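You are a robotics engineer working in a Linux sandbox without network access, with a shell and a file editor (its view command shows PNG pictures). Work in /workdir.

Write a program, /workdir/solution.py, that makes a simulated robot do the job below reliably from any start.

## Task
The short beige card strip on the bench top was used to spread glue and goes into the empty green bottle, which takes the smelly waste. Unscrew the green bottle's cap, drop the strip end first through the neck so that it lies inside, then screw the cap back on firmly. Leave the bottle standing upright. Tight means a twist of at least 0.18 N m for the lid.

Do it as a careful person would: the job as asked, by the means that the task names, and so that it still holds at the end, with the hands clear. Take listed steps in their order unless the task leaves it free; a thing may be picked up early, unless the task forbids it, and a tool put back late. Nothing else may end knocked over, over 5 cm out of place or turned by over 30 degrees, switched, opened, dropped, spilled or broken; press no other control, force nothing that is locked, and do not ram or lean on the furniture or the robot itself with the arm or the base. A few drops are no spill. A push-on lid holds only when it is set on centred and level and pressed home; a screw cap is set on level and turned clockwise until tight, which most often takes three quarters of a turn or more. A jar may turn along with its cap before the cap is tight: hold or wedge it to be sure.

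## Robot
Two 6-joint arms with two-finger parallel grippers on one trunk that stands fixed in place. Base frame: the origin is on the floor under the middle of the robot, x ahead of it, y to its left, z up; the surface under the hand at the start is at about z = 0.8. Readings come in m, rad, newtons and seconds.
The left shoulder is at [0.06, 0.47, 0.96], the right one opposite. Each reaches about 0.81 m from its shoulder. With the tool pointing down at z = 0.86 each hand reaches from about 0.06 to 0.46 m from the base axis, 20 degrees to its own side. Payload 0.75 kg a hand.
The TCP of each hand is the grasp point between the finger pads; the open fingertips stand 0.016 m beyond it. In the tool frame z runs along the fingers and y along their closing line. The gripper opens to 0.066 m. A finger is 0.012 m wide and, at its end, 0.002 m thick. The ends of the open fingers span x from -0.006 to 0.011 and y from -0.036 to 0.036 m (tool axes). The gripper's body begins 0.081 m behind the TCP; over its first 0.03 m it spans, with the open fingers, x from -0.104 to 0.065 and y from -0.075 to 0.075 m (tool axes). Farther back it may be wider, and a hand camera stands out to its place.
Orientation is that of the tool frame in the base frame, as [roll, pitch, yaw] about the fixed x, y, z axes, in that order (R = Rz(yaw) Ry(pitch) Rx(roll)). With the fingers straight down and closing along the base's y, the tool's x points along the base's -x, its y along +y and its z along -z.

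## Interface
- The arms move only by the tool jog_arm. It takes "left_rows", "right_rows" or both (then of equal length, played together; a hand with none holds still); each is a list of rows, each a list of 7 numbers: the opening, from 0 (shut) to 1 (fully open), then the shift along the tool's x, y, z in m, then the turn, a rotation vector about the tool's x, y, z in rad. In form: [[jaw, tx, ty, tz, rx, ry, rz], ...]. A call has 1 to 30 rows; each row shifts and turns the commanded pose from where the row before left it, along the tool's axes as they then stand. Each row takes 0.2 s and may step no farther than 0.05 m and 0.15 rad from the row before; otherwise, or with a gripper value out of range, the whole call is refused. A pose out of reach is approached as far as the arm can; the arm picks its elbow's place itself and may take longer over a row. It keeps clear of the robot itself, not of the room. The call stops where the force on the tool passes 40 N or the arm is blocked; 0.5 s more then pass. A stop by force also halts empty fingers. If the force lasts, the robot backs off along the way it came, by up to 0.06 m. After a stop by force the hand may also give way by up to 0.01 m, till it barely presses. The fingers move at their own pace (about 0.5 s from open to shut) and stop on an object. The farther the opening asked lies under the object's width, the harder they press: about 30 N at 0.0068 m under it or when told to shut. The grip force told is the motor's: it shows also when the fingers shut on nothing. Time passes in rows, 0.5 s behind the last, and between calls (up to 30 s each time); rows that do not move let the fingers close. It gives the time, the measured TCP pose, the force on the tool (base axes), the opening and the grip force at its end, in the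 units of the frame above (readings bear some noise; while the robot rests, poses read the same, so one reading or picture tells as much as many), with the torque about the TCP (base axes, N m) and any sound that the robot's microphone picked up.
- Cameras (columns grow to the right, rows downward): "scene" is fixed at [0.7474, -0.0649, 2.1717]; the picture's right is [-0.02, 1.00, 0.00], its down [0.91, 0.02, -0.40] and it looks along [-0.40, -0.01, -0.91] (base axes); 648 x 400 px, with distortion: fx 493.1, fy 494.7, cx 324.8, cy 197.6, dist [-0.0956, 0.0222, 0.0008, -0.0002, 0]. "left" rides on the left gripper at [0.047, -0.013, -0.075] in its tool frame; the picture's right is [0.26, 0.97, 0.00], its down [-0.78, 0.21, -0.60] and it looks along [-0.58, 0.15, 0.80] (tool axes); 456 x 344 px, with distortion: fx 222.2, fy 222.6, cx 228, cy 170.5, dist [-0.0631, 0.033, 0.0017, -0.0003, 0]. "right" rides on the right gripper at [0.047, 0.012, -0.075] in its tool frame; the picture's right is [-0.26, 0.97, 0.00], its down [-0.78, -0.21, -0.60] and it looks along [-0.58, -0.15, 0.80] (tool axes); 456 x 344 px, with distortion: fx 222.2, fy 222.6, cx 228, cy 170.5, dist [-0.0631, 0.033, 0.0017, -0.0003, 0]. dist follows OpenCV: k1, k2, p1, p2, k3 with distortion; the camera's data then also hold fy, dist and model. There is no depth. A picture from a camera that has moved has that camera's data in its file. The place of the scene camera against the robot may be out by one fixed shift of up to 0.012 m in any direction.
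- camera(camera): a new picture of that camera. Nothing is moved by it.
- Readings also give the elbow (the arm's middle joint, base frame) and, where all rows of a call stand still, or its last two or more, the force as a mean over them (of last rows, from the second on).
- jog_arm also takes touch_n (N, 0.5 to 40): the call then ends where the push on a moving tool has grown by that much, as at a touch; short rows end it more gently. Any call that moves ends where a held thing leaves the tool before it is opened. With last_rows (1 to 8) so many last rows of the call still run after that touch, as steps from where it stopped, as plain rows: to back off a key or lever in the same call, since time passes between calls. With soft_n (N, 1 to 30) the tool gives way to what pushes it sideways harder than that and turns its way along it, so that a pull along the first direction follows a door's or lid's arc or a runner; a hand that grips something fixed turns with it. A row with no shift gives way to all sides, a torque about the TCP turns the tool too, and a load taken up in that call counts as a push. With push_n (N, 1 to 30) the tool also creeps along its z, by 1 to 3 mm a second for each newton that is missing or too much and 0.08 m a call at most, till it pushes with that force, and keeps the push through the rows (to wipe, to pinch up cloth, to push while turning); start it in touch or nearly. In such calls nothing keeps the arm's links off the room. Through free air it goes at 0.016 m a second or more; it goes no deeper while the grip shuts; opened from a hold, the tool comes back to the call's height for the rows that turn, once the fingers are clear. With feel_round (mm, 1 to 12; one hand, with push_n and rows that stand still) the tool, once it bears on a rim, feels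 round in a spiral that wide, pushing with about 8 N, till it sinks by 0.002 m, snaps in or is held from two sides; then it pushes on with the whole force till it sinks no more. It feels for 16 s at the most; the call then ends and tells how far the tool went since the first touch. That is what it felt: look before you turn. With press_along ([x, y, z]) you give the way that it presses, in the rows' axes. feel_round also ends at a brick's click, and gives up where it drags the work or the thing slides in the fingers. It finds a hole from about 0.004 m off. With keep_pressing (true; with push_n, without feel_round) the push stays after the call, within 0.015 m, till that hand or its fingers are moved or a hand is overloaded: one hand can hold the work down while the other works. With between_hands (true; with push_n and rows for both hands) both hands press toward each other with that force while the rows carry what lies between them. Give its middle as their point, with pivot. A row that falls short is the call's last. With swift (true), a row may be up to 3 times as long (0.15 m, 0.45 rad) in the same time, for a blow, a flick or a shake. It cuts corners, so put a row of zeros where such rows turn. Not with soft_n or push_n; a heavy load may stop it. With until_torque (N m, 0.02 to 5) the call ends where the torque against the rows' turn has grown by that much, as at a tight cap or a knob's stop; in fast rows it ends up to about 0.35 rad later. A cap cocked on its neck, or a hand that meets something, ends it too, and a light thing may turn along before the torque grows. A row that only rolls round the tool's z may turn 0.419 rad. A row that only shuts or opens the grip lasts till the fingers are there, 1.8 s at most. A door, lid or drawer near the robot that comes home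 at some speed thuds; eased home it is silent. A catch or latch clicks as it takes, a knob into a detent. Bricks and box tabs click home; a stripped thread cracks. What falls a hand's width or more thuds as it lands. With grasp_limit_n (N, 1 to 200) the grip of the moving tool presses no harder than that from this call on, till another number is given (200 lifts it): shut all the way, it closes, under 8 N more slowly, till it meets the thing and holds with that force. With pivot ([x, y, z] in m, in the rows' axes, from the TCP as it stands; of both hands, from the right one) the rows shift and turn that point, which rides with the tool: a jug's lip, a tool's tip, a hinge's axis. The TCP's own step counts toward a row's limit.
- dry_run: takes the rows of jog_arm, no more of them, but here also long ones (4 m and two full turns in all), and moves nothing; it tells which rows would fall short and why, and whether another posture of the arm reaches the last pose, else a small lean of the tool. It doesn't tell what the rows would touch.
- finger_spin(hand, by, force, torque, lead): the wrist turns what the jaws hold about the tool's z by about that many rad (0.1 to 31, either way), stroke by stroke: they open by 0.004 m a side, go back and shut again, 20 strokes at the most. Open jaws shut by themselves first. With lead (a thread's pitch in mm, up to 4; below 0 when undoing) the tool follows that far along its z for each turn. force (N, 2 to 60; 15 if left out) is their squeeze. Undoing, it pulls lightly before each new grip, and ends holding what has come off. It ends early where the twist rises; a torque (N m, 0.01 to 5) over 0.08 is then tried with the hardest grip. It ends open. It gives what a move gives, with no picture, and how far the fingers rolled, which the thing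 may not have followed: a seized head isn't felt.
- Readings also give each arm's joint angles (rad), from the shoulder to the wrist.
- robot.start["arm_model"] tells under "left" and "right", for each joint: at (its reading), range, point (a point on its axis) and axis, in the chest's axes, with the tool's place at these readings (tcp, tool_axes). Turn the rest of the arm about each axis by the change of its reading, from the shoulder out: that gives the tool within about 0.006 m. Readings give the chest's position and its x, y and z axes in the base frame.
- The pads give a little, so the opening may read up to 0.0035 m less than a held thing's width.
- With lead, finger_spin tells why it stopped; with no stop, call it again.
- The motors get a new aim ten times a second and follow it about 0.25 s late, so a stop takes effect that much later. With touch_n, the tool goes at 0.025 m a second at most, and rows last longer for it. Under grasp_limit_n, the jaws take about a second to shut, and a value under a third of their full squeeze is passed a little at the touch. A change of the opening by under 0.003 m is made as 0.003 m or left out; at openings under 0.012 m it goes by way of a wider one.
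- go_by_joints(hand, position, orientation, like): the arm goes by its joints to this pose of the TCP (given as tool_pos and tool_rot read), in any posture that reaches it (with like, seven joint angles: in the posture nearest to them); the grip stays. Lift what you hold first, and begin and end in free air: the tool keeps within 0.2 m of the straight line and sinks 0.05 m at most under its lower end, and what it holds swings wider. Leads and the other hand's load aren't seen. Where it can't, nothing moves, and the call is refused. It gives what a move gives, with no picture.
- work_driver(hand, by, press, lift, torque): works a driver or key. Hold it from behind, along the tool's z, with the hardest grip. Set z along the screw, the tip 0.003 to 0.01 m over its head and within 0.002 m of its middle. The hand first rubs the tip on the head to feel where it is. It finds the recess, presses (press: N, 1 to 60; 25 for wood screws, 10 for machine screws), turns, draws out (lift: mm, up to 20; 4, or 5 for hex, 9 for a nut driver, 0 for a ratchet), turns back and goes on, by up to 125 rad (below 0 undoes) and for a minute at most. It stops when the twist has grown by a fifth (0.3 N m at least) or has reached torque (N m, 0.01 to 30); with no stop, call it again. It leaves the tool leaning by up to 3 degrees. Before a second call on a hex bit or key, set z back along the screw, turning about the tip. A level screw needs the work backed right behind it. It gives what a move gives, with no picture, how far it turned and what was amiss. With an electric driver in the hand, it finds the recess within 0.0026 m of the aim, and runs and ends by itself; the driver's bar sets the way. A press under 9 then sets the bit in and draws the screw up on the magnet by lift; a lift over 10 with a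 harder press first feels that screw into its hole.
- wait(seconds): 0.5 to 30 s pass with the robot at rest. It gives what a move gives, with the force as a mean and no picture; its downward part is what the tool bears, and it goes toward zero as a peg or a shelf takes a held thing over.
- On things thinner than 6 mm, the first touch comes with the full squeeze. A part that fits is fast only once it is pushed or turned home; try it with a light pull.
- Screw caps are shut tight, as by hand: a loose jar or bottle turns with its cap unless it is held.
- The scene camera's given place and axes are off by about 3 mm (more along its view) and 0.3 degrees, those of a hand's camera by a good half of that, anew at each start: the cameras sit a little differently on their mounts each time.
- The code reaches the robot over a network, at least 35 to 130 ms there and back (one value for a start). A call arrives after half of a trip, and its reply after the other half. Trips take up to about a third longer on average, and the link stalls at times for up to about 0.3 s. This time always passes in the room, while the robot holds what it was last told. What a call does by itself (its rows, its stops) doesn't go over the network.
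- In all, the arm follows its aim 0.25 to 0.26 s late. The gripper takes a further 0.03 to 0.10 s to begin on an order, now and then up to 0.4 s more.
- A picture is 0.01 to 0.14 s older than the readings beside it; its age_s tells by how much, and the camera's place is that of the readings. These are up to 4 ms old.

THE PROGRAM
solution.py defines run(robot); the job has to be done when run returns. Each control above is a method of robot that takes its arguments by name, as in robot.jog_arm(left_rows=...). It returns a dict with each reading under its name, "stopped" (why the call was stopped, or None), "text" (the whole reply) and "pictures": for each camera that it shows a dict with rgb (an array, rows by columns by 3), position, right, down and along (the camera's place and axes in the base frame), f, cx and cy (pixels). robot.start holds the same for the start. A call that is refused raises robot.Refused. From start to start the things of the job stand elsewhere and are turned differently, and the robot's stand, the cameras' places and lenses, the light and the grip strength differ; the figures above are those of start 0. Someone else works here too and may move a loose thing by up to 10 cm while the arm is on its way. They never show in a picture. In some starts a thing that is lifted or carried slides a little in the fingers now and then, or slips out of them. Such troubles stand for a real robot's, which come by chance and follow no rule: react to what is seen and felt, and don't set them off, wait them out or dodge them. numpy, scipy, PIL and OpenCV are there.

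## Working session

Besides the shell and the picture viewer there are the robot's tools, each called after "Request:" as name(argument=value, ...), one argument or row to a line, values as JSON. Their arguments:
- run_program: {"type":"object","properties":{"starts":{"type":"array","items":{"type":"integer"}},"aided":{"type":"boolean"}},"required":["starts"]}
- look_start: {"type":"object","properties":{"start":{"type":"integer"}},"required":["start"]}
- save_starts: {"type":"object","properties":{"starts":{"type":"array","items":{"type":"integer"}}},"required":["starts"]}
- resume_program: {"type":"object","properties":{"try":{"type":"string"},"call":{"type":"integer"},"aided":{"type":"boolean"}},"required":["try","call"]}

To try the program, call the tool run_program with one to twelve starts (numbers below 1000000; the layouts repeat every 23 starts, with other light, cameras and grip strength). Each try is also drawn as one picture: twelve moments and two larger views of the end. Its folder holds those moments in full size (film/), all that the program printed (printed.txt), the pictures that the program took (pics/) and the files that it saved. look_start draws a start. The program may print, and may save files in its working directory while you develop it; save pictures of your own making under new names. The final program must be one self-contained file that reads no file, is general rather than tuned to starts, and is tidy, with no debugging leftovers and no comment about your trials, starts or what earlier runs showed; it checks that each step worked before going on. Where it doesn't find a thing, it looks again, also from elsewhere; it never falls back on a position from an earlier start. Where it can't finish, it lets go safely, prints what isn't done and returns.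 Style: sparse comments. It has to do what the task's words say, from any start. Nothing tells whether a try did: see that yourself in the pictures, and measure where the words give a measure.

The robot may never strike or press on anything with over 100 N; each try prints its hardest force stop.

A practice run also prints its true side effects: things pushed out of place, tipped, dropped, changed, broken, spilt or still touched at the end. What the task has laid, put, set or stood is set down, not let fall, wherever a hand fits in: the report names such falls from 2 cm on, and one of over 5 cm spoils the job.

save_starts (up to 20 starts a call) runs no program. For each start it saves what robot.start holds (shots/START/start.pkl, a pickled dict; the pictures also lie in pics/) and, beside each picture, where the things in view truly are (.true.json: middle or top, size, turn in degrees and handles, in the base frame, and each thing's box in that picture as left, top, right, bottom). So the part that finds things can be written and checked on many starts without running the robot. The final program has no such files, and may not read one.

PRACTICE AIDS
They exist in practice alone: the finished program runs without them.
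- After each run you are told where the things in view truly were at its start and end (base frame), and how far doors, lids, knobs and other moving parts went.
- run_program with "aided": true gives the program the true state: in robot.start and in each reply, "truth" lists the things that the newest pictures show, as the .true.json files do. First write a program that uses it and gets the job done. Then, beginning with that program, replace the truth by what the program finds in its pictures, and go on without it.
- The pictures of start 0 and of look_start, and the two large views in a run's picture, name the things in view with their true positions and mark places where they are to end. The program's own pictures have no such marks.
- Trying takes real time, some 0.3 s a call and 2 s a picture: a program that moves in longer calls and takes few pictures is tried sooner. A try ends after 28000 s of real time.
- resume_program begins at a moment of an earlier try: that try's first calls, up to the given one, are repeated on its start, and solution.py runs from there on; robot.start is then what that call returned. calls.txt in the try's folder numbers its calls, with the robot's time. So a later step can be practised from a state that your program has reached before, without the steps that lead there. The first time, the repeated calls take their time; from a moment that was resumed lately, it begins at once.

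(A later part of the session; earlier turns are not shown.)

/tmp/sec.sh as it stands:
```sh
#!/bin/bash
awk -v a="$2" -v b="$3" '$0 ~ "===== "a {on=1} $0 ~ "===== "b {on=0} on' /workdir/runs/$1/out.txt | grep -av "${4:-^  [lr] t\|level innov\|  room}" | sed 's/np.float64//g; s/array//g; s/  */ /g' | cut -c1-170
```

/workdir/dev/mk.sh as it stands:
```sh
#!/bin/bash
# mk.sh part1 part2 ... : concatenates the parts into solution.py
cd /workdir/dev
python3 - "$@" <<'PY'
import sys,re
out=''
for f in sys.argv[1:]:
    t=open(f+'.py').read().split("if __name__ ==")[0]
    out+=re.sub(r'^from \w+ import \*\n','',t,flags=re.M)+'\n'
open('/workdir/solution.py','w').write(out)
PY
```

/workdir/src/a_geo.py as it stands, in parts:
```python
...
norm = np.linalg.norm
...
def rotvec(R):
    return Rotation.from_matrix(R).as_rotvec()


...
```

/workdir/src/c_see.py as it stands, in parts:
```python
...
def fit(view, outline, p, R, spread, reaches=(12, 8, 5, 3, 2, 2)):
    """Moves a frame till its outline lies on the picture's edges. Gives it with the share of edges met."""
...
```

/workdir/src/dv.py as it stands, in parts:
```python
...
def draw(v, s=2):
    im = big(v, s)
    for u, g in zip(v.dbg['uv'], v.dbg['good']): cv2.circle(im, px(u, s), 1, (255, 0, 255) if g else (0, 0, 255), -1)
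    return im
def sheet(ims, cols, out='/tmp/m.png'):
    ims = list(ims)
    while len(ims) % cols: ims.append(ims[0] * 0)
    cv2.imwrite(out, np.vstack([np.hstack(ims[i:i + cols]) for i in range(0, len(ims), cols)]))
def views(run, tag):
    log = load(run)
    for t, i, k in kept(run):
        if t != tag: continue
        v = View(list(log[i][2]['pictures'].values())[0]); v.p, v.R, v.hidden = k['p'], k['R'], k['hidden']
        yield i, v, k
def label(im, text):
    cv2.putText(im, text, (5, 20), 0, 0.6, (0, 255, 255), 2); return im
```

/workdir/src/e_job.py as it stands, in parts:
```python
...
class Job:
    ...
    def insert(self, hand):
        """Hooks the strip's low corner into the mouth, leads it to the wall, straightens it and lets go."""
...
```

```bash
cd /workdir/runs; /tmp/sec.sh 036_start44 'drop_strip 0' 'drop_strip 2' 'level innov\|  room\|nudge' | cut -c1-150| tail -42; echo; /tmp/sec.sh 036_start24 'drop_strip 1' 'drop_strip 4' 'level innov\|  room\|nudge' | cut -c1-150 | grep -av "^bottle\|^strip" | tail -62
```

```text
 l grip 0.04 0.04 0.0 [0.2679 0.4537 1.132 ]
 l t149 [0.3237 0.2259 1.0443] err [ 0.6 -1.4 -5.7] [-0.1 0.7 0.1] F [-8.1 8.4 -5.4] gap 0.04 q [-0.7 -0. 1.6 -0. 1.5 0.1]
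 #81 pic left tle [0.302, 0.073, 0.901] 67 0 rip [0.459, 0.11, 0.801] 124 0 lid [0.364, 0.338, 0.808] -96 0
strip [((0.0), ([0.4485, 0.1122, 0.8 ]), 125)]
 l t154 [0.4254 0.1467 0.8878] err [0.4 0.5 1.8] [ 0.6 0.2 -0. ] F [ 1.5 -1.9 6.8] gap 0.04 q [-0.6 0.3 1.8 -0.3 0.6 0.6]
 #83 pic left tle [0.302, 0.073, 0.901] 67 0 rip [0.459, 0.11, 0.801] 124 0 lid [0.364, 0.338, 0.808] -96 0
strip [((0.0), ([0.4486, 0.1114, 0.8 ]), 124)]
 l t156 [0.4338 0.1331 0.8548] err [ 0.1 -0.1 -0.1] [-0.3 -0.1 -0.1] F [-11.6 8.6 1.3] gap 0.04 q [-0.6 0.4 1.8 -0.4 0.5 0.6]
 #85 pic left tle [0.302, 0.073, 0.901] 67 0 rip [0.459, 0.11, 0.801] 124 0 lid [0.364, 0.338, 0.808] -96 0
strip [((0.0), ([0.4496, 0.1106, 0.8 ]), 123)]
 l t158 [0.4393 0.1255 0.8287] err [-1.2 1.1 -0.9] [ 0.2 0.1 -0.3] F [-10.7 7.8 4.2] gap 0.04 q [-0.6 0.5 1.7 -0.4 0.5 0.7]
 l t159 [0.4408 0.1241 0.8295] err [ 0.2 -0.3 -0.1] [-0. -0.1 -0. ] F [-9.9 8.7 4.4] gap 0.04 q [-0.6 0.5 1.7 -0.4 0.5 0.7]
 l t161 [0.4404 0.1237 0.8207] err [-0.2 -0.7 0.1] [-0.4 0.1 0.5] F [ 4.1 -1.8 4.5] gap 0.04 q [-0.6 0.5 1.7 -0.5 0.5 0.7]
 l grip 0 0.0174 8.4 [0.4399 0.1236 0.8195]
 l t172 [0.4393 0.1234 0.838 ] err [-0.6 -0.2 -1.5] [ 0.3 0.3 -0.1] F [ 0.1 0.2 -8.9] gap 0.0174 q [-0.6 0.5 1.7 -0.4 0.5 0.6]
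 l t175 [0.4384 0.1231 0.9168] err [-0.9 -0.4 -1.1] [-0.1 -0.1 0. ] F [-1.1 0.3 -8.8] gap 0.0174 q [-0.6 0.4 1.6 -0.3 0.7 0.5]
 l t179 [0.2701 0.1475 1.1431] err [0.1 3.3 1.7] [-0.4 -0.2 -0. ] F [ 6.1 -10.1 4.7] gap 0.0174 q [-1.1 -0.4 1.9 0.5 0.9 1.3]
 l t183 [0.1886 0.1525 1.0742] err [ 0.7 -0.9 0.5] [-0.2 0.3 0.2] F [ 2.2 -11.2 0.9] gap 0.0174 q [-1.6 -0.4 2.3 1.2 1. 2. ]
 #98 pic left tle [0.302, 0.073, 0.901] 67 0 rip [0.218, 0.142, 1.062] -135 90 lid [0.364, 0.338, 0.808] -96 0
bottle [0.3076 0.062 0.8 ] 0.44 [0.2886 0.075 0.801 ] [0.288 0.0743 1.004 ] [ 0.2 -0.2 -0. ] [0.29 0.92] 120
 l t187 [0.1972 0.0801 1.0561] err [-3. -0.1 -3.2] [ 0.6 -0.3 -0.2] F [-1.9 12.3 -1.7] gap 0.0174 q [-1.6 -0.1 2.1 1.3 1. 2. ]
 #100 pic left tle [0.302, 0.073, 0.901] 67 0 rip [0.227, 0.069, 1.043] -135 90 lid [0.364, 0.338, 0.808] -96 0
held strip [ 1.5 2.8 -1.1] [ 0.9 -0.4 0. ] 1.0 1.0 15
 l t189 [0.2207 0.1283 1.0609] err [3.8 0.2 1.2] [-0.2 -0. 0.3] F [ -1.2 -13.4 -0.9] gap 0.0174 q [-1.5 -0.3 2.3 1.3 0.9 2. ]
 l t190 [0.2166 0.1273 1.0606] err [-0.2 -0.7 0.9] [-0.2 0. -0.4] F [ 3.3 -11.3 0.2] gap 0.0174 q [-1.5 -0.3 2.3 1.3 0.9 2. ]
 #103 pic left tle [0.302, 0.073, 0.901] 67 0 rip [0.246, 0.116, 1.048] -136 90 lid [0.364, 0.338, 0.808] -96 0
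bottle [0.3076 0.0629 0.8 ] 0.15 [0.2863 0.0754 0.8025] [0.2861 0.0752 1.0055] [ 0.1 -0. 0. ] [0.23 0.96] 56
 l t192 [0.2638 0.0799 1.0589] err [ 0. 1.2 -5.3] [0. 0.3 0.2] F [-4.5 10.9 -1.5] gap 0.0174 q [-1.3 -0.1 2.1 1.3 0.8 2. ]
 #105 pic left tle [0.302, 0.073, 0.901] 67 0 rip [0.294, 0.069, 1.046] -136 90 lid [0.364, 0.338, 0.808] -96 0
bottle [0.2995 0.0765 0.8 ] 0.3 [0.2899 0.0727 0.7966] [0.2897 0.0742 0.9996] [-0.4 -0.1 0. ] [0.83 0.83] 70
MOUTH [-1.9 -6. 3.1]
 l t193 [0.2653 0.0784 1.0508] err [-0.3 0.2 2.6] [ 0. -0.2 -0. ] F [ 1.8 -0.8 4.5] gap 0.0174 q [-1.3 -0.1 2.1 1.4 0.8 2. ]
 l t195 [0.2655 0.0782 1.0412] err [-0.1 -0. 2. ] [ 0.1 -0.2 0.3] F [ 0.2 -2. 6.7] gap 0.0174 q [-1.3 -0.1 2.1 1.4 0.8 1.9]
CORNER (0.004, -0.004) [ 3.8 -2. -0.1] tle [0.302, 0.073, 0.901] 67 0 rip [0.295, 0.068, 1.028] -136 90 lid [0.364, 0.338, 0.808] -96 0
 l t196 [0.2595 0.0728 1.0394] err [-1. -0.5 1.2] [-0.2 -0.2 -0.4] F [0.7 8.9 1.1] gap 0.0174 q [-1.4 -0. 2.1 1.4 0.8 1.9]
CORNER (0.011, -0.005) [12.2 -3.7 -0.1] tle [0.3, 0.071, 0.902] 67 1 rip [0.289, 0.062, 1.026] -137 90 lid [0.364, 0.338, 0.808] -96 0
 #109 pic left tle [0.3, 0.071, 0.902] 67 1 rip [0.289, 0.062, 1.026] -137 90 lid [0.364, 0.338, 0.808] -96 0
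held strip [-3.5 0.8 -7.4] [-0.4 2.4 0.1] 1.0 0.99 14
Setback in drop_strip: the strip shifted in the fingers
===== drop_strip 1
 l t200 [0.2441 0.0871 1.0976] err [-1.5 -0. -1.8] [-0. 0. -0.3] F [ 2.7 -2. -8.3] gap 0.0174 q [-1.4 -0.2 2. 1.2 0.9 2.2]
Setback in drop_strip: there is no place for the strip

 r t264 [0.2766 0.0537 0.8948] err [-2.7 -0.5 -0.2] [-0.2 -0.3 0.1] F [ -5.3 -12.4 5.8] gap 0.0659 q [ 1.2 0.5 2. -0. -0.9 -0. ]
 r t266 [0.2801 0.0539 0.8954] err [ 0.8 -0.3 0.4] [ 0. -0.1 0.3] F [ -5.1 -11.1 5.2] gap 0.0659 q [ 1.2 0.6 2. -0. -0.9 0. ]
 #143 pic right tle [0.293, 0.129, 0.901] -157 0 rip [0.321, 0.179, 0.801] 174 0 lid [0.366, 0.358, 0.808] 30 0
 r t267 [0.2878 0.0765 0.8948] err [-0.7 -0.8 -0.2] [ 0. 0.5 -0.2] F [ -3.4 -13.4 5. ] gap 0.0659 q [ 1.2 0.6 1.9 -0. -0.8 0. ]
 #145 pic right tle [0.293, 0.129, 0.901] -157 0 rip [0.321, 0.179, 0.801] 174 0 lid [0.366, 0.358, 0.808] 30 0
 r t268 [0.2971 0.0992 0.8952] err [0.4 0.6 0.2] [-0. -0.2 -0.1] F [ -7.3 -14.4 4.6] gap 0.0659 q [ 1.2 0.6 1.8 -0. -0.7 -0. ]
 #147 pic right tle [0.293, 0.129, 0.901] -157 0 rip [0.321, 0.179, 0.801] 174 0 lid [0.366, 0.358, 0.808] 30 0
 r t270 [0.3091 0.1252 0.8938] err [ 1.4 -0.7 -1.2] [0.1 0.1 0. ] F [ -7.4 -15.4 5.1] gap 0.0659 q [ 1.2 0.7 1.7 -0. -0.7 0. ]
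 r grip 0 0.0568 28.7 [0.31 0.1257 0.894 ]
 #150 pic right tle [0.296, 0.128, 0.902] -157 1 rip [0.321, 0.179, 0.801] 174 0 lid [0.366, 0.358, 0.808] 30 0
held bottle [-0.3 -2.2 -5.2] [0.2 0.1 0. ] 0.82 0.82 12
 r t275 [0.3095 0.1263 0.9062] err [-0.5 0.6 -1.7] [-0.2 -0. 0.1] F [ 4.5 13.5 -10.4] gap 0.0568 q [ 1.2 0.7 1.7 -0. -0.6 0. ]
 r t276 [0.3116 0.1245 0.9084] err [ 1.6 -1.1 0.5] [ 0. 0.2 -0.2] F [ 6.8 15.8 -9. ] gap 0.0568 q [ 1.2 0.7 1.7 -0. -0.6 0. ]
 r t278 [0.3119 0.0829 0.9083] err [0.4 0.4 0.3] [-0.2 -0.1 0.1] F [ 6.7 11.9 -9.6] gap 0.0568 q [ 1.2 0.6 1.9 -0. -0.7 0. ]
 #154 pic right tle [0.299, 0.085, 0.916] -159 0 rip [0.321, 0.179, 0.801] 174 0 lid [0.366, 0.358, 0.808] 30 0
held bottle [-0.1 -2.3 -5.6] [ 0.2 0.1 -0. ] 0.83 0.83 14
 r t281 [0.3114 0.0827 0.8975] err [-0.5 -0.3 0.2] [ 0.3 -0.2 -0. ] F [ -4.7 -11. 6.6] gap 0.0568 q [ 1.2 0.6 1.9 -0. -0.8 0. ]
 #161 pic right tle [0.298, 0.086, 0.902] -159 1 rip [0.321, 0.179, 0.801] 174 0 lid [0.366, 0.358, 0.808] 30 0
held bottle [-0.1 -2.4 -5.3] [ 0.2 0.2 -0. ] 0.83 0.82 13
STAND True [-0.7 0.4 0. ] tle [0.298, 0.086, 0.902] -159 1 rip [0.321, 0.179, 0.801] 174 0 lid [0.366, 0.358, 0.808] 30 0
 r grip 0.066 0.0659 0.0 [0.3119 0.084 0.8941]
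 r grip 0.066 0.0659 0.0 [0.3119 0.0839 0.894 ]
 r t295 [0.2741 0.0015 0.8966] err [-1.4 -0.1 2.6] [-0.5 0.2 0.4] F [ 5. 11.7 -10. ] gap 0.0659 q [ 1.2 0.5 2.2 -0. -1. 0. ]
 r t301 [ 0.2655 -0.4513 1.1281] err [-4.5 -1.3 -1.9] [ 0.6 -0.3 -0.1] F [ 0.7 1.1 -9.1] gap 0.0659 q [ 0.1 -0.5 1.8 -0. 1.8 0.1]
 l grip 0.04 0.0401 0.1 [0.264 0.4509 1.1297]
 l t306 [0.2206 0.3047 1.0507] err [5.7 0.9 0.7] [0. 0.1 0. ] F [ 7.7 -7.9 6. ] gap 0.0401 q [-0.8 -0.5 2.1 0. 1.5 0. ]
 #168 pic left tle [0.298, 0.088, 0.901] -159 0 rip [0.321, 0.179, 0.801] 174 0 lid [0.366, 0.358, 0.808] 30 0
 l t313 [0.3774 0.1789 0.8798] err [-1.3 -0.3 -1.9] [ 0.2 0.6 -0.1] F [-17. 10.9 0.1] gap 0.0401 q [-0.6 0.7 1.2 -0.3 1.8 2.6]
 #170 pic left tle [0.298, 0.088, 0.901] -159 0 rip [0.321, 0.179, 0.801] 174 0 lid [0.366, 0.358, 0.808] 30 0
 l t315 [0.3624 0.1813 0.8532] err [0.6 0.2 0.2] [-0.2 -0.4 0.2] F [ 17.6 -11.9 -4.5] gap 0.0401 q [-0.6 0.7 1.4 -0.4 1.6 2.6]
 #172 pic left tle [0.298, 0.088, 0.901] -159 0 rip [0.321, 0.179, 0.801] 174 0 lid [0.366, 0.358, 0.808] 30 0
 l t317 [0.3492 0.1815 0.8272] err [ 0. 0.8 -2. ] [ 0.2 0.2 -0.1] F [ 3.8 -2.3 4. ] gap 0.0401 q [-0.6 0.7 1.4 -0.4 1.6 2.6]
 l t318 [0.3488 0.1802 0.8212] err [-0.4 -0.5 1. ] [0.2 0.1 0.1] F [ 0.9 -0.1 4.2] gap 0.0401 q [-0.6 0.7 1.4 -0.4 1.5 2.6]
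 l grip 0 0.0175 7.7 [0.3478 0.1789 0.8175]
 l t330 [0.3493 0.1776 0.8401] err [ 1.6 -1.3 2.6] [-0.4 -0.4 -0.1] F [-1. 0.4 -8.1] gap 0.0175 q [-0.6 0.7 1.4 -0.4 1.6 2.6]
 l t333 [0.3482 0.1788 0.9205] err [-1.1 1.1 0.4] [ 0. -0. -0.4] F [-1. 0.5 -8.7] gap 0.0175 q [-0.6 0.6 1.3 -0.4 1.8 2.6]
 l t337 [0.2559 0.2298 1.0914] err [ 0.8 0.5 -0.2] [-0.1 -0. 0.4] F [ 6.2 -11.2 6.1] gap 0.0175 q [-1.1 -0.3 1.8 0.4 1.5 2.4]
 l t340 [0.2048 0.1544 1.0745] err [-2.2 0.9 -0.1] [-0.1 0.1 -0. ] F [ 0.3 -12. 2.7] gap 0.0175 q [-1.7 -0.3 2.2 1.1 1.2 2.1]
 #185 pic left tle [0.298, 0.088, 0.901] -159 0 rip [0.213, 0.148, 1.061] 46 91 lid [0.366, 0.358, 0.808] 30 0
 l t343 [0.2281 0.0837 1.0587] err [ 1.7 0.8 -1.6] [ 0.4 -0. -0.1] F [-1.4 12.8 -2.6] gap 0.0175 q [-1.6 -0.1 2. 1.1 1.1 2.2]
 #187 pic left tle [0.298, 0.088, 0.901] -159 0 rip [0.236, 0.078, 1.044] 47 91 lid [0.366, 0.358, 0.808] 30 0
held strip [ 0.1 -1.3 0.9] [ 0.7 -0.5 -0. ] 0.96 0.96 13
 l t346 [0.2294 0.1354 1.0628] err [-1.4 -0.2 2. ] [-0.3 0.1 -0.1] F [ -1.6 -13.3 1.3] gap 0.0175 q [-1.6 -0.2 2.1 1.1 1.1 2.1]
 #189 pic left tle [0.298, 0.088, 0.901] -159 0 rip [0.238, 0.13, 1.048] 46 91 lid [0.366, 0.358, 0.808] 30 0
 l t347 [0.2814 0.0883 1.0619] err [ 0.5 -0. -3.1] [0.6 0.1 0.1] F [-3.8 12.7 -3.6] gap 0.0175 q [-1.4 -0.1 2. 1.1 0.9 2.2]
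 #191 pic left tle [0.298, 0.088, 0.901] -159 0 rip [0.29, 0.083, 1.048] 47 91 lid [0.366, 0.358, 0.808] 30 0
MOUTH [-1.3 -2.1 1.4]
 l t348 [0.2833 0.0873 1.0507] err [ 1.5 -1. -0.3] [-0.3 -0.1 0.2] F [-1.2 -2.4 6.7] gap 0.0175 q [-1.4 -0. 2. 1.2 0.9 2.2]
 l t350 [0.2809 0.0886 1.051 ] err [-0.9 0.4 -0. ] [-0. 0.1 -0.1] F [ 4.4 -14.9 -0.5] gap 0.0175 q [-1.4 -0.1 2. 1.2 0.9 2.2]
 l t351 [0.2822 0.0885 1.0502] err [ 0.3 0.3 -0.8] [ 0.3 0.1 -0. ] F [-2.5 12.2 -3.2] gap 0.0175 q [-1.4 -0.1 2. 1.1 0.9 2.2]
 l t352 [0.2805 0.0864 1.0442] err [-1.4 -1.8 2.3] [-0.1 -0.1 0. ] F [ 0. -0.9 5.9] gap 0.0175 q [-1.4 -0. 2. 1.2 0.9 2.2]
CORNER (0.004, -0.004) [ 6.2 -1.7 0.3] tle [0.298, 0.088, 0.901] -159 0 rip [0.29, 0.082, 1.027] 46 91 lid [0.366, 0.358, 0.808] 30 0
 l t354 [0.2774 0.0832 1.0404] err [ 0.4 0.1 -0.6] [-0.2 -0.2 0.1] F [-1.1 12. -1.6] gap 0.0175 q [-1.4 -0. 2. 1.2 0.9 2.1]
CORNER (0.011, -0.005) [10.6 -5.5 0.4] tle [0.297, 0.087, 0.902] -159 1 rip [0.287, 0.079, 1.024] 46 91 lid [0.366, 0.358, 0.808] 30 0
 #197 pic left tle [0.297, 0.087, 0.902] -159 1 rip [0.287, 0.079, 1.024] 46 91 lid [0.366, 0.358, 0.808] 30 0
held strip [ 0.9 -1.5 5.1] [-0.5 -1. -0. ] 0.97 0.93 15
Setback in drop_strip: the strip shifted in the fingers
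===== drop_strip 3
 l t357 [0.2636 0.0973 1.0995] err [ 0.8 0.4 -0.9] [-0.2 0.3 -0.2] F [ 3. -0.7 -8.5] gap 0.0175 q [-1.5 -0.1 1.9 1.1 1. 2.3]
 l t362 [0.3413 0.0918 1.2114] err [-2. -0.5 0.4] [ 0.7 -0.1 -0.1] F [-0.4 -2.9 -6. ] gap 0.0175 q [-1.1 -0.2 1.7 0.6 0.6 1.1]
 l t366 [0.3378 0.2471 0.8975] err [ 1. -3.3 0.2] [-0.7 -0.1 0.4] F [ 0.3 -3.1 7.6] gap 0.0175 q [-0.7 -0.2 2.5 0.1 0.2 -0.1]
Setback in drop_strip: the left hand cannot go straight to [0.337 0.25 0.829]
```

```bash
cd /workdir/src; cat > /tmp/t25.py <<'E'
import sys,time; sys.path.insert(0,'/workdir/src')
from dv import *
from e_job import *
ims=[]
for run,ns in (('036_start44',(100,109)),('036_start24',(197,))):
  for i,v,k in views(run,'load'):
    if i not in ns: continue
    p,R=k['pose']; ol=partial(strip_outline,free=k['tip'][2]); o0,A0=k['seats'][0]; out=[]
    for o,A in k['seats']:
        f=fit(v,ol,p+R@o,R@A,[0.002,0.002,0.004,0.02,0.1],(7,4,3,2,2))
        r=v.dbg['res']; out.append((f[2],A0.T@(R.T@(f[0]-p)-o0)*1e3,np.degrees(rotvec((R@A0).T@f[1]))[1],np.sqrt(np.mean(np.minimum(r**2,1.44))),len(r),v.dbg))
    out.sort(key=lambda t:-t[0]); seen=[]
    for t in out:
        if t[0]>0.85 and all(norm(t[1]-s[1])>1.5 for s in seen):
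            seen.append(t); print(run,i,round(t[0],2),t[1].round(1),round(t[2],1),'rms %.2f'%t[3],t[4])
    for t in seen[:2]:
        v.dbg=t[5]; c=t[5]['uv'].mean(0).round().astype(int)*6; im=draw(v,6)[c[1]-300:c[1]+300,c[0]-260:c[0]+260]
        ims.append(label(im.copy(),'%s %d %s'%(run[-2:],i,t[1].round(1))))
sheet(ims,3)
E
python3 /tmp/t25.py
```

```text
036_start44 100 1.0 [ 1.5  2.8 -1.1] -0.4 rms 0.15 77
036_start44 100 0.99 [-1.6  1.5 -5. ] 1.3 rms 0.21 69
036_start44 100 0.9 [-0.3  2.  -3.4] 0.6 rms 0.39 70
036_start44 109 1.0 [-3.5  0.8 -7.4] 2.4 rms 0.34 69
036_start44 109 1.0 [ 0.6  2.9 -2.2] 0.2 rms 0.31 80
036_start44 109 0.99 [ 1.7  3.  -0.8] -0.4 rms 0.20 81
036_start44 109 0.9 [-0.7  2.  -3.9] 0.9 rms 0.40 71
036_start24 197 0.97 [ 0.9 -1.5  5.1] -1.0 rms 0.31 77
036_start24 197 0.96 [-0.3 -2.   2.9] -0.4 rms 0.31 78
036_start24 197 0.93 [-1.1 -2.1  1.3] 0.1 rms 0.36 76
```

View /tmp/m.png

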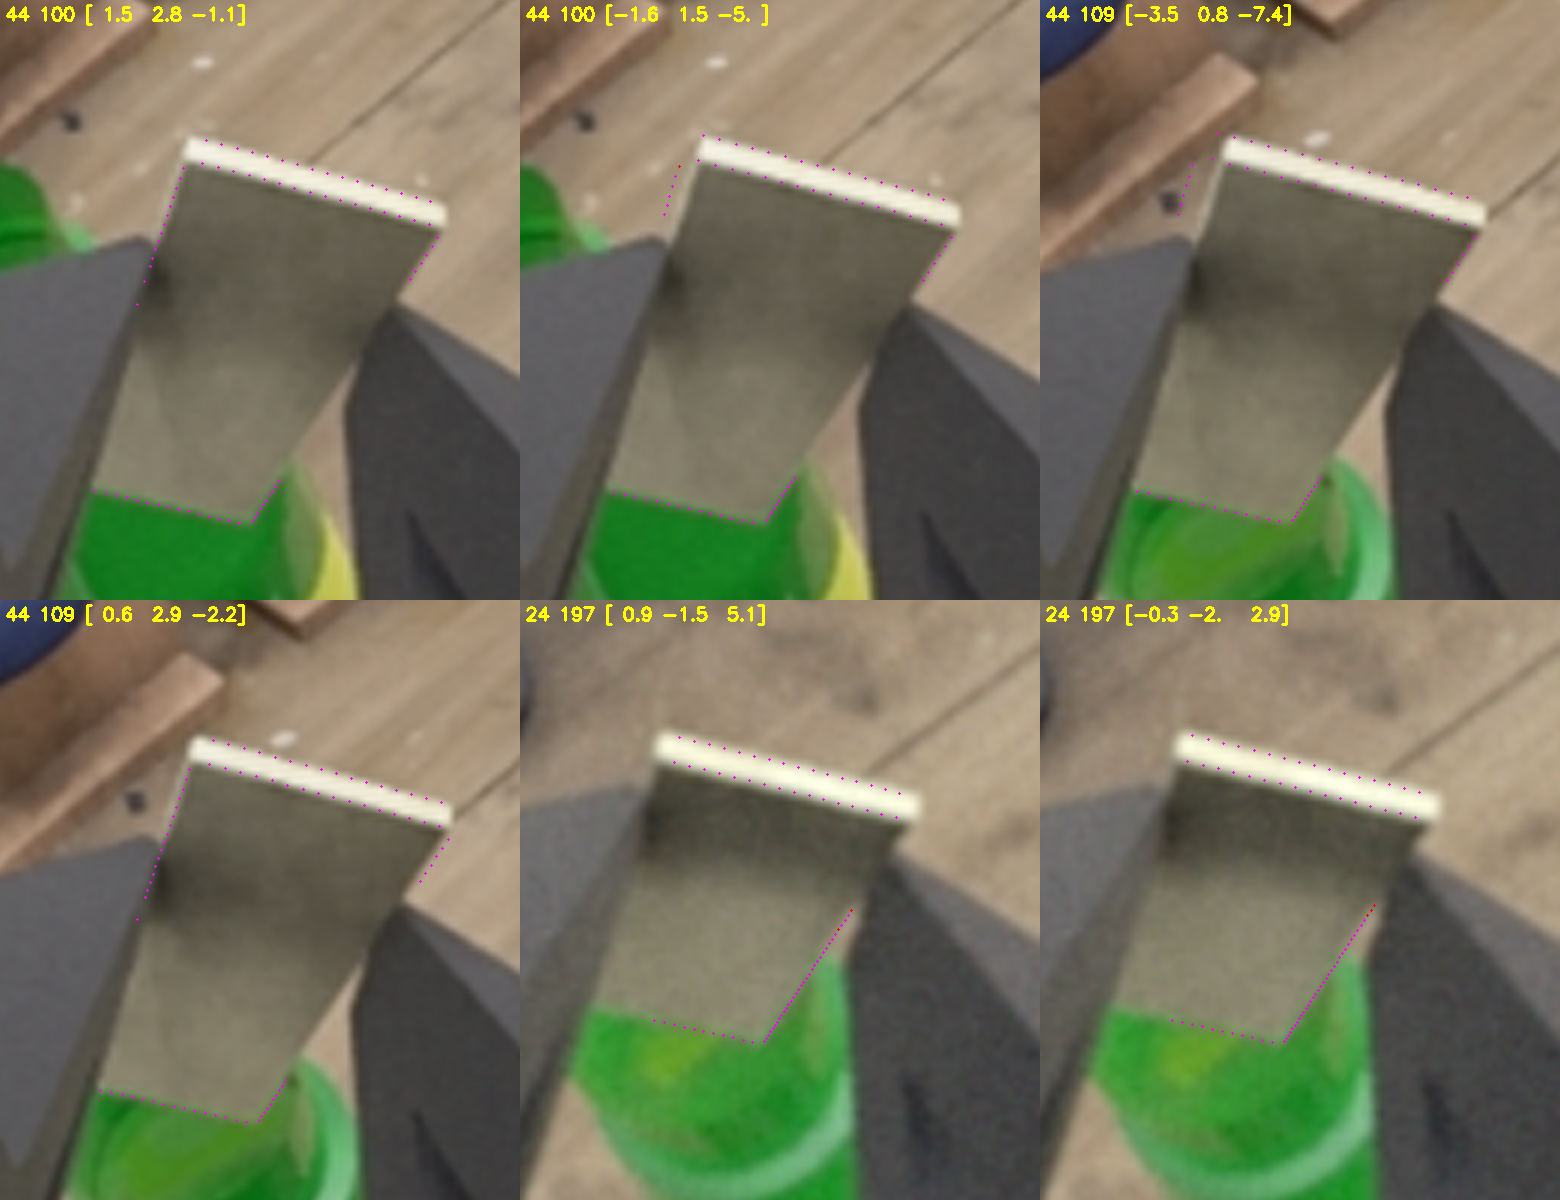

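```bash
cd /workdir/src && wc -l *.py && cat mk.sh && cat /tmp/ed.py && cat d_hand.py
```

```text
   115 a_geo.py
   116 b_bench.py
   211 c_see.py
   281 d_hand.py
    26 dv.py
   644 e_job.py
   534 e_job_old.py
    45 x1.py
    32 x2.py
    48 x3.py
    32 x4.py
    32 x5.py
    62 x6.py
    43 z_dev.py
  2221 total
#!/bin/bash
# mk.sh main [run call] : dev build;  mk.sh main final : clean build
cd /workdir/src
python3 - "$@" <<'PY'
import sys,re
a=sys.argv[1:]; final=a[-1]=='final'
out=''
for f in ['a_geo','b_bench','c_see','d_hand']+a[0].split(',')+([] if final else ['z_dev']):
    out+=re.sub(r'^from \w+ import \*\n+','\n\n',open(f+'.py').read(),flags=re.M)
if final:
    out=re.sub(r'^.*#D\n','',out,flags=re.M)
    out=re.sub(r'\n{4,}','\n\n\n',out)
elif len(a)>2: out+='REPLAY = (%r, %s)\n'%(a[1],a[2])
open('/workdir/solution.py','w').write(out)
compile(out,'solution.py','exec')
PY
def sub(f, a, b, n=1):
    f='/workdir/src/'+f; s=open(f).read(); assert s.count(a)==n, (f, a, s.count(a)); open(f,'w').write(s.replace(a,b))
def between(f, a, b, new):
    f='/workdir/src/'+f; s=open(f).read(); i=s.index(a); j=s.index(b,i); open(f,'w').write(s[:i]+new+s[j:])
from c_see import *

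BEARING = 18
# A held thing. Its seats are frames in the hand's from which its outline is fitted; the first is the intended one.
Load = namedtuple('Load', 'name width tilt outline corners tip seats spread reaches')


class Robot:
    """The robot's calls, with the newest readings kept."""

    def __init__(self, robot):
        self.robot, self.readings = robot, robot.start

    def call(self, name, **arguments):
        try:
            reply = getattr(self.robot, name)(**arguments)
        except self.robot.Refused as refusal:
            raise Setback(f'{name} was refused: {refusal}')
        if 'left_tool_pos' in reply:
            self.readings = reply
        return reply

    def view(self, camera):
        return View(self.call('camera', camera=camera)['pictures'][camera])


class Hand:
    """One arm. Its poses are the readings corrected by the joint offsets that its camera has shown."""
    UPPER, FORE, TOOL = np.array([0.0595, 0, 0.3]), 0.3, 0.1998
    LINKS = (0 * UP, UPPER, FORE * UP, 0 * UP, 0 * UP, TOOL * UP)
    SAG = np.array([0, -1.2, 0, 0, 0, 0])
    FINGER = np.array([[x, y, z] for z, xs, thick in (
        (0.016, (-0.003, 0.008), 0.003), (-0.02, (-0.009, 0.02), 0.014),
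        (-0.045, (-0.014, 0.028), 0.022), (-0.06, (-0.02, 0.03), 0.03)) for x in xs
        for y in (0.05 * (0.016 - z), thick)])
    HULL = np.array([[x, side * y, z] for side in (-1, 1) for xs, ys, zs in (
        ((-0.005, 0.01), (0.023,), (0.016,)), ((-0.01, 0.02), (0.034,), (-0.02,)), ((-0.015, 0.025), (0.045,), (-0.05,)),
        ((-0.03, 0.03), (0.04, 0.075), (-0.081, -0.105)), ((-0.104, -0.06, 0.065), (0.025,), (-0.081, -0.13)),
        ((-0.04, 0.04), (0.035,), (-0.16, -0.2, -0.24))) for x in xs for y in ys for z in zs])
    WIDEST = 0.066

    def __init__(self, robot, side):
        self.robot, self.side = robot, side
        start, used = robot.robot.start, [0, 1, 3, 4, 5, 6]
        model = start['arm_model'][side]
        self.shoulder = np.add(start['chest position'], model['point'][1])
        self.limits = np.array(model['range'])[used].T
        self.signs = np.where((side == 'left') & np.array([1, 0, 0, 1, 0, 1], bool), -1, 1)
        self.offsets, self.shift = np.zeros(6), np.zeros(3)
        self.doubt = np.diag(np.array([0.02, 0.008, 0.008, 0.05, 0.035, 0.08, 0.008, 0.008, 0.005]) ** 2)
        self.slack, self.opening = np.zeros(6), 1.0
        self.load = self.seat = self.eye = self.way_out = None

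    def read(self, name):
        return np.array(self.robot.readings[f'{self.side}_{name}'])

    def gap(self):
        return float(self.read('finger_gap'))

    def read_pose(self):
        return self.read('tool_pos'), Rotation.from_euler('xyz', self.read('tool_rot')).as_matrix()

    def chain(self, q):
        p, R, axes, pivots = self.shoulder, np.eye(3), [], []
        for angle, k, link in zip(q, (2, 1, 1, 2, 1, 2), self.LINKS):
            axes.append(R[:, k])
            pivots.append(p)
            R = R @ turn(np.eye(3)[k] * angle)
            p = p + R @ link
        return p, R, np.c_[np.cross(axes, p - pivots), axes].T

    def joints(self):
        q = np.delete(self.read('joint angles'), 2) * self.signs
        (p, R), (near, near_axes, J) = self.read_pose(), self.chain(q)
        weight = np.repeat([1, 0.3], 3)
        J, miss = J * weight[:, None], np.r_[p - near, rotvec(R @ near_axes.T)] * weight
        return q + np.linalg.solve(J.T @ J + 1e-3 * np.eye(6), J.T @ miss)

    def pose(self):
        p, R, _ = self.chain(self.joints() + self.offsets)
        return p + self.shift, R

    def solve(self, p, R, like=(0, 0, 0, 0, 1.0, 0), margin=0.03):
        """The joint readings for a pose, nearest to the given ones, or None if it is out of reach."""
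        wrist = p - self.shift - self.shoulder - self.TOOL * R[:, 2]
        span, upper = norm(wrist), norm(self.UPPER)
        if not 0.15 < span < upper + self.FORE - margin / 3:
            return None
        lean, base = np.arctan2(norm(wrist[:2]), wrist[2]), bearing(wrist)
        shoulder = lean - np.arccos((upper ** 2 + span ** 2 - self.FORE ** 2) / (2 * upper * span))
        shoulder -= np.arctan2(self.UPPER[0], self.UPPER[2])
        fore = lean + np.arccos((self.FORE ** 2 + span ** 2 - upper ** 2) / (2 * self.FORE * span))
        M = (turn([0, 0, base]) @ turn([0, fore, 0])).T @ R
        a, b, c = np.arctan2(M[1, 2], M[0, 2]), np.arccos(np.clip(M[2, 2], -1, 1)), np.arctan2(M[2, 1], -M[2, 0])
        options = [wrap(np.r_[base, shoulder, fore - shoulder, angles] - self.offsets)
                   for angles in ((a, b, c), (a + np.pi, -b, c + np.pi))]
        options = [q for q in options if (q > self.limits[0] + margin).all() and (q < self.limits[1] - margin).all()]
        return min(options, key=lambda q: norm(q[3:5] - like[3:5]), default=None)

    def hull(self, q):
        p, R, _ = self.chain(q + self.offsets)
        wrist = p - self.TOOL * R[:, 2]
        elbow = self.shoulder + turn(q[0] * UP) @ turn([0, q[1], 0]) @ self.UPPER
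        return np.r_[p + self.HULL @ R.T, np.linspace(wrist, elbow, 5) - 0.04 * UP] + self.shift

    def heading(self, p):
        return bearing(p - self.shoulder)

    def look(self, bench=None):
        """A picture placed by the corrected pose. With the bench given, the correction is renewed from it."""
        view = self.robot.view(self.side)
        p, R = self.read_pose()
        for side in (-1, 1):
            view.hide(p + (self.FINGER + [0, self.gap() / 2, 0]) * [1, side, 1] @ R.T)
        self.eye, eye_axes = R.T @ (view.p - p), R.T @ view.R
        p, R = self.pose()
        view.p, view.R = p + R @ self.eye, R @ eye_axes
        found = bench and bench.locate(view)
        if bench and not found: note('level failed', getattr(bench, 'score', 0))  #D
        if found:
            self.learn(view, *found)
            p, R = self.pose()
            view.p, view.R = p + R @ self.eye, R @ eye_axes
        return view

    def holds(self):
        return bool(self.load) and abs(self.gap() / self.load.width - 1) < 0.13

    def take(self, load):
        self.load, self.seat = load, load.seats[0]
        return self.holds()

    def check_load(self):
        if self.load and not self.holds():
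            raise Setback(f'the {self.load.name} slipped out of the fingers')

    def tip(self):
        return self.seat[0] + self.seat[1] @ self.load.tip

    def load_tilt(self):
        """The tilt of the hand at which the held thing lies as it did on the bench."""
        return self.load.tilt + rotvec(self.seat[1] @ self.load.seats[0][1].T)[1]

    def look_past_load(self, bench=None):
        self.check_load()
        view, (p, R) = self.look(bench), self.pose()
        if self.load:
            view.hide(p + (self.seat[0] + self.load.corners @ self.seat[1].T) @ R.T)
        return view

    def see_load(self, enough):
        """Renews the seat of the held thing if this share of its outline is met. Tells whether it was."""
        self.check_load()
        view, load, (p, R) = self.look(), self.load, self.pose()
        fits = [fit(view, load.outline, p + R @ origin, R @ axes, load.spread, load.reaches)
                for origin, axes in [self.seat, *load.seats]]
        origin, axes, quality = max(fits, key=lambda f: f[2])
        o, A = load.seats[0]; note('held', load.name, (A.T @ (R.T @ (origin - p) - o) * 1e3).round(1), np.degrees(rotvec((R @ A).T @ axes)).round(1), round(quality, 2), round(fits[0][2], 2), sum(f[2] > quality - 0.05 for f in fits))  #D
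        keep('load', p=view.p, R=view.R, hidden=view.hidden, pose=(p, R), name=load.name, origin=origin, axes=axes, seats=load.seats, tilt=load.tilt, tip=load.tip)  #D
        if quality > enough:
            self.seat = R.T @ (origin - p), R.T @ axes
        return quality > enough

    def learn(self, view, p, R, covariance):
        self.doubt += np.diag(np.repeat([0.0007, 0.002, 0.0003], 3) ** 2)
        tip, _, J = self.chain(self.joints() + self.offsets)
        J[:3] += np.cross(J[3:].T, view.p - tip - self.shift).T
        H = np.c_[J, np.eye(6, 3)]
        miss = np.r_[p - view.p, rotvec(R @ view.R.T)]
        spread = H @ self.doubt @ H.T + 6 * covariance + np.diag(np.repeat([0.0007, 0.003], 3) ** 2)
        if miss @ np.linalg.solve(spread, miss) > 45:
            note(self.side, 'level REJECT', (miss[:3] * 1e3).round(1), np.degrees(miss[3:]).round(1), miss @ np.linalg.solve(spread, miss))  #D
            self.doubt *= 2
            return
        gain = self.doubt @ H.T @ np.linalg.inv(spread)
        step = gain @ miss
        self.offsets, self.shift = self.offsets + step[:6], self.shift + step[6:]
        self.doubt -= gain @ H @ self.doubt
        note(self.side, 'level innov', (miss[:3] * 1e3).round(1), np.degrees(miss[3:]).round(1), 'chi %.0f' % (miss @ np.linalg.solve(spread, miss)), np.degrees(self.offsets).round(1), (self.shift * 1e3).round(1))  #D

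    def play(self, steps, **options):
        rows = [[self.opening, *map(float, step)] for step in steps]
        for first in range(0, len(rows), 30):
            reply = self.robot.call('jog_arm', **{f'{self.side}_rows': rows[first:first + 30]}, **options)
            if reply['stopped']:
                self.slack = -self.SAG
                note('STOP', reply['stopped'][:150])  #D
                return reply['stopped']
        return None

    @staticmethod
    def backlash(q):
        """How far each joint's aim has to lead it before it moves; the shoulder's grows with its load."""
        return np.array([0.0025, 0.006 + 0.009 * (np.sin(q[1] + 0.2) + np.sin(q[1] + q[2])), 0.006, 0.003, 0.003, 0.002])

    def follow(self, path, **options):
        """Goes through joint readings, leading each joint by its play. Gives the reason of a stop."""
        begin = q = self.joints()
        slack, steps = self.slack.copy(), []
        p, R, _ = self.chain(q + self.backlash(q) * (self.SAG + slack))
        for aim in path:
            moving = np.abs(aim - q) * len(path) > 0.0015
            slack[moving], q = np.sign(aim - q)[moving], aim
            next_p, next_R, _ = self.chain(q + self.backlash(q) * (self.SAG + slack))
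            shift, twist = R.T @ (next_p - p), rotvec(R.T @ next_R)
            n = int(max(norm(shift) / 0.049, norm(twist) / 0.148)) + 1
            steps += [np.r_[turn(twist * k / n).T @ shift, twist] / n for k in range(n)]
            p, R = next_p, next_R
        stopped = self.play(steps + [np.zeros(6)] * 2, **options)
        if not stopped:
            end = self.joints()
            self.slack = np.where(np.abs(end - begin) > 0.003, slack, np.clip((q - end) / self.backlash(q) + slack, -1, 1))
        a, A, _ = self.chain(q + self.offsets); b, B = self.pose()  #D
        note(' ', self.side[0], 't%.0f' % self.robot.readings['time'], b.round(4), 'err', ((b - a - self.shift) * 1e3).round(1), np.degrees(rotvec(B @ A.T)).round(1), 'F', self.read('wrist_force'), 'gap', self.read('finger_gap'), 'q', self.joints().round(1))  #D
        return stopped

    def line(self, p, R=None, step=0.035, **options):
        start, start_axes = self.pose()
        twist = np.zeros(3) if R is None else rotvec(start_axes.T @ R)
        n = int(max(norm(p - start) / step, norm(twist) / 0.11)) + 1
        path = [self.joints()]
        for k in np.arange(1, n + 1) / n:
            q = self.solve(start + (p - start) * k, start_axes @ turn(twist * k), path[-1], margin=0)
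            if q is None or np.abs(q - path[-1]).max() > 0.9:
                raise Setback(f'the {self.side} hand cannot go straight to {p.round(3)}')
            path.append(q)
        return self.follow(path[1:], **options)

    def move(self, p, R=None, step=0.035):
        stopped = self.line(p, R, step)
        if stopped:
            raise Setback(stopped)

    def settle(self, p, R, within=0.001, tries=5):
        for _ in range(tries):
            self.move(p, R)
            now, axes = self.pose()
            if self.read('wrist_force')[2] > BEARING and now[2] > p[2] + 0.001:
                self.nudge(0.005 * UP)
                break
            if apart(now, p) < within and abs(now[2] - p[2]) < within + 0.002 and norm(rotvec(axes.T @ R)) < 0.02:
                break

    def swing(self, goal):
        start = self.joints()
        n = int(np.max(np.abs(goal - start) / [0.06, 0.06, 0.08, 0.12, 0.12, 0.14])) + 1
        stopped = self.follow(np.linspace(start, goal, n + 1)[1:])
        if stopped:
            raise Setback(stopped)

    def nudge(self, shift):
        """Shifts the commanded pose, whatever the hand bears on. Gives how far the hand went."""
        before, R = self.pose()
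        n = int(norm(shift) / 0.003) + 1
        self.play([np.r_[R.T @ shift / n, 0, 0, 0]] * n + [np.zeros(6)] * 2)
        note('  nudge', shift.round(4), self.pose()[0].round(4), self.read('wrist_force'))  #D
        return self.pose()[0] - before

    def touch_down(self, p, R):
        """Lowers the hand toward p till it sinks no more, then eases off."""
        aim = p + 0.003 * UP
        self.move(aim, R, step=0.004)
        for _ in range(8):
            if self.read('wrist_force')[2] > BEARING:
                break
            aim = aim - 0.0025 * UP
            if self.nudge(-0.0025 * UP)[2] > -0.0007 and self.pose()[0][2] - aim[2] > 0.006:
                break
        self.nudge(np.clip(self.pose()[0][2] - aim[2], 0.003, 0.012) * UP)

    def roll(self, angle, rise=0.0, pace=0.3, **options):
        n = int(abs(angle) / pace) + 1
        stopped = self.play([[0, 0, -rise / n, 0, 0, angle / n]] * n + [np.zeros(6)] * 2, **options)
        note(' ', self.side[0], 'roll t%.0f' % self.robot.readings['time'], self.pose()[0].round(4), self.joints()[5].round(2), 'F', self.read('wrist_force'), self.read('torque'), 'gap', self.read('finger_gap'))  #D
        return stopped

    def grip(self, gap, force=200):
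        self.opening = min(gap / self.WIDEST, 1.0)
        self.play([np.zeros(6)] * (4 if force > 30 else 10), grasp_limit_n=force)
        note(' ', self.side[0], 'grip', gap, self.read('finger_gap'), self.read('gripper_force'), self.pose()[0].round(4))  #D
        return self.gap()
```

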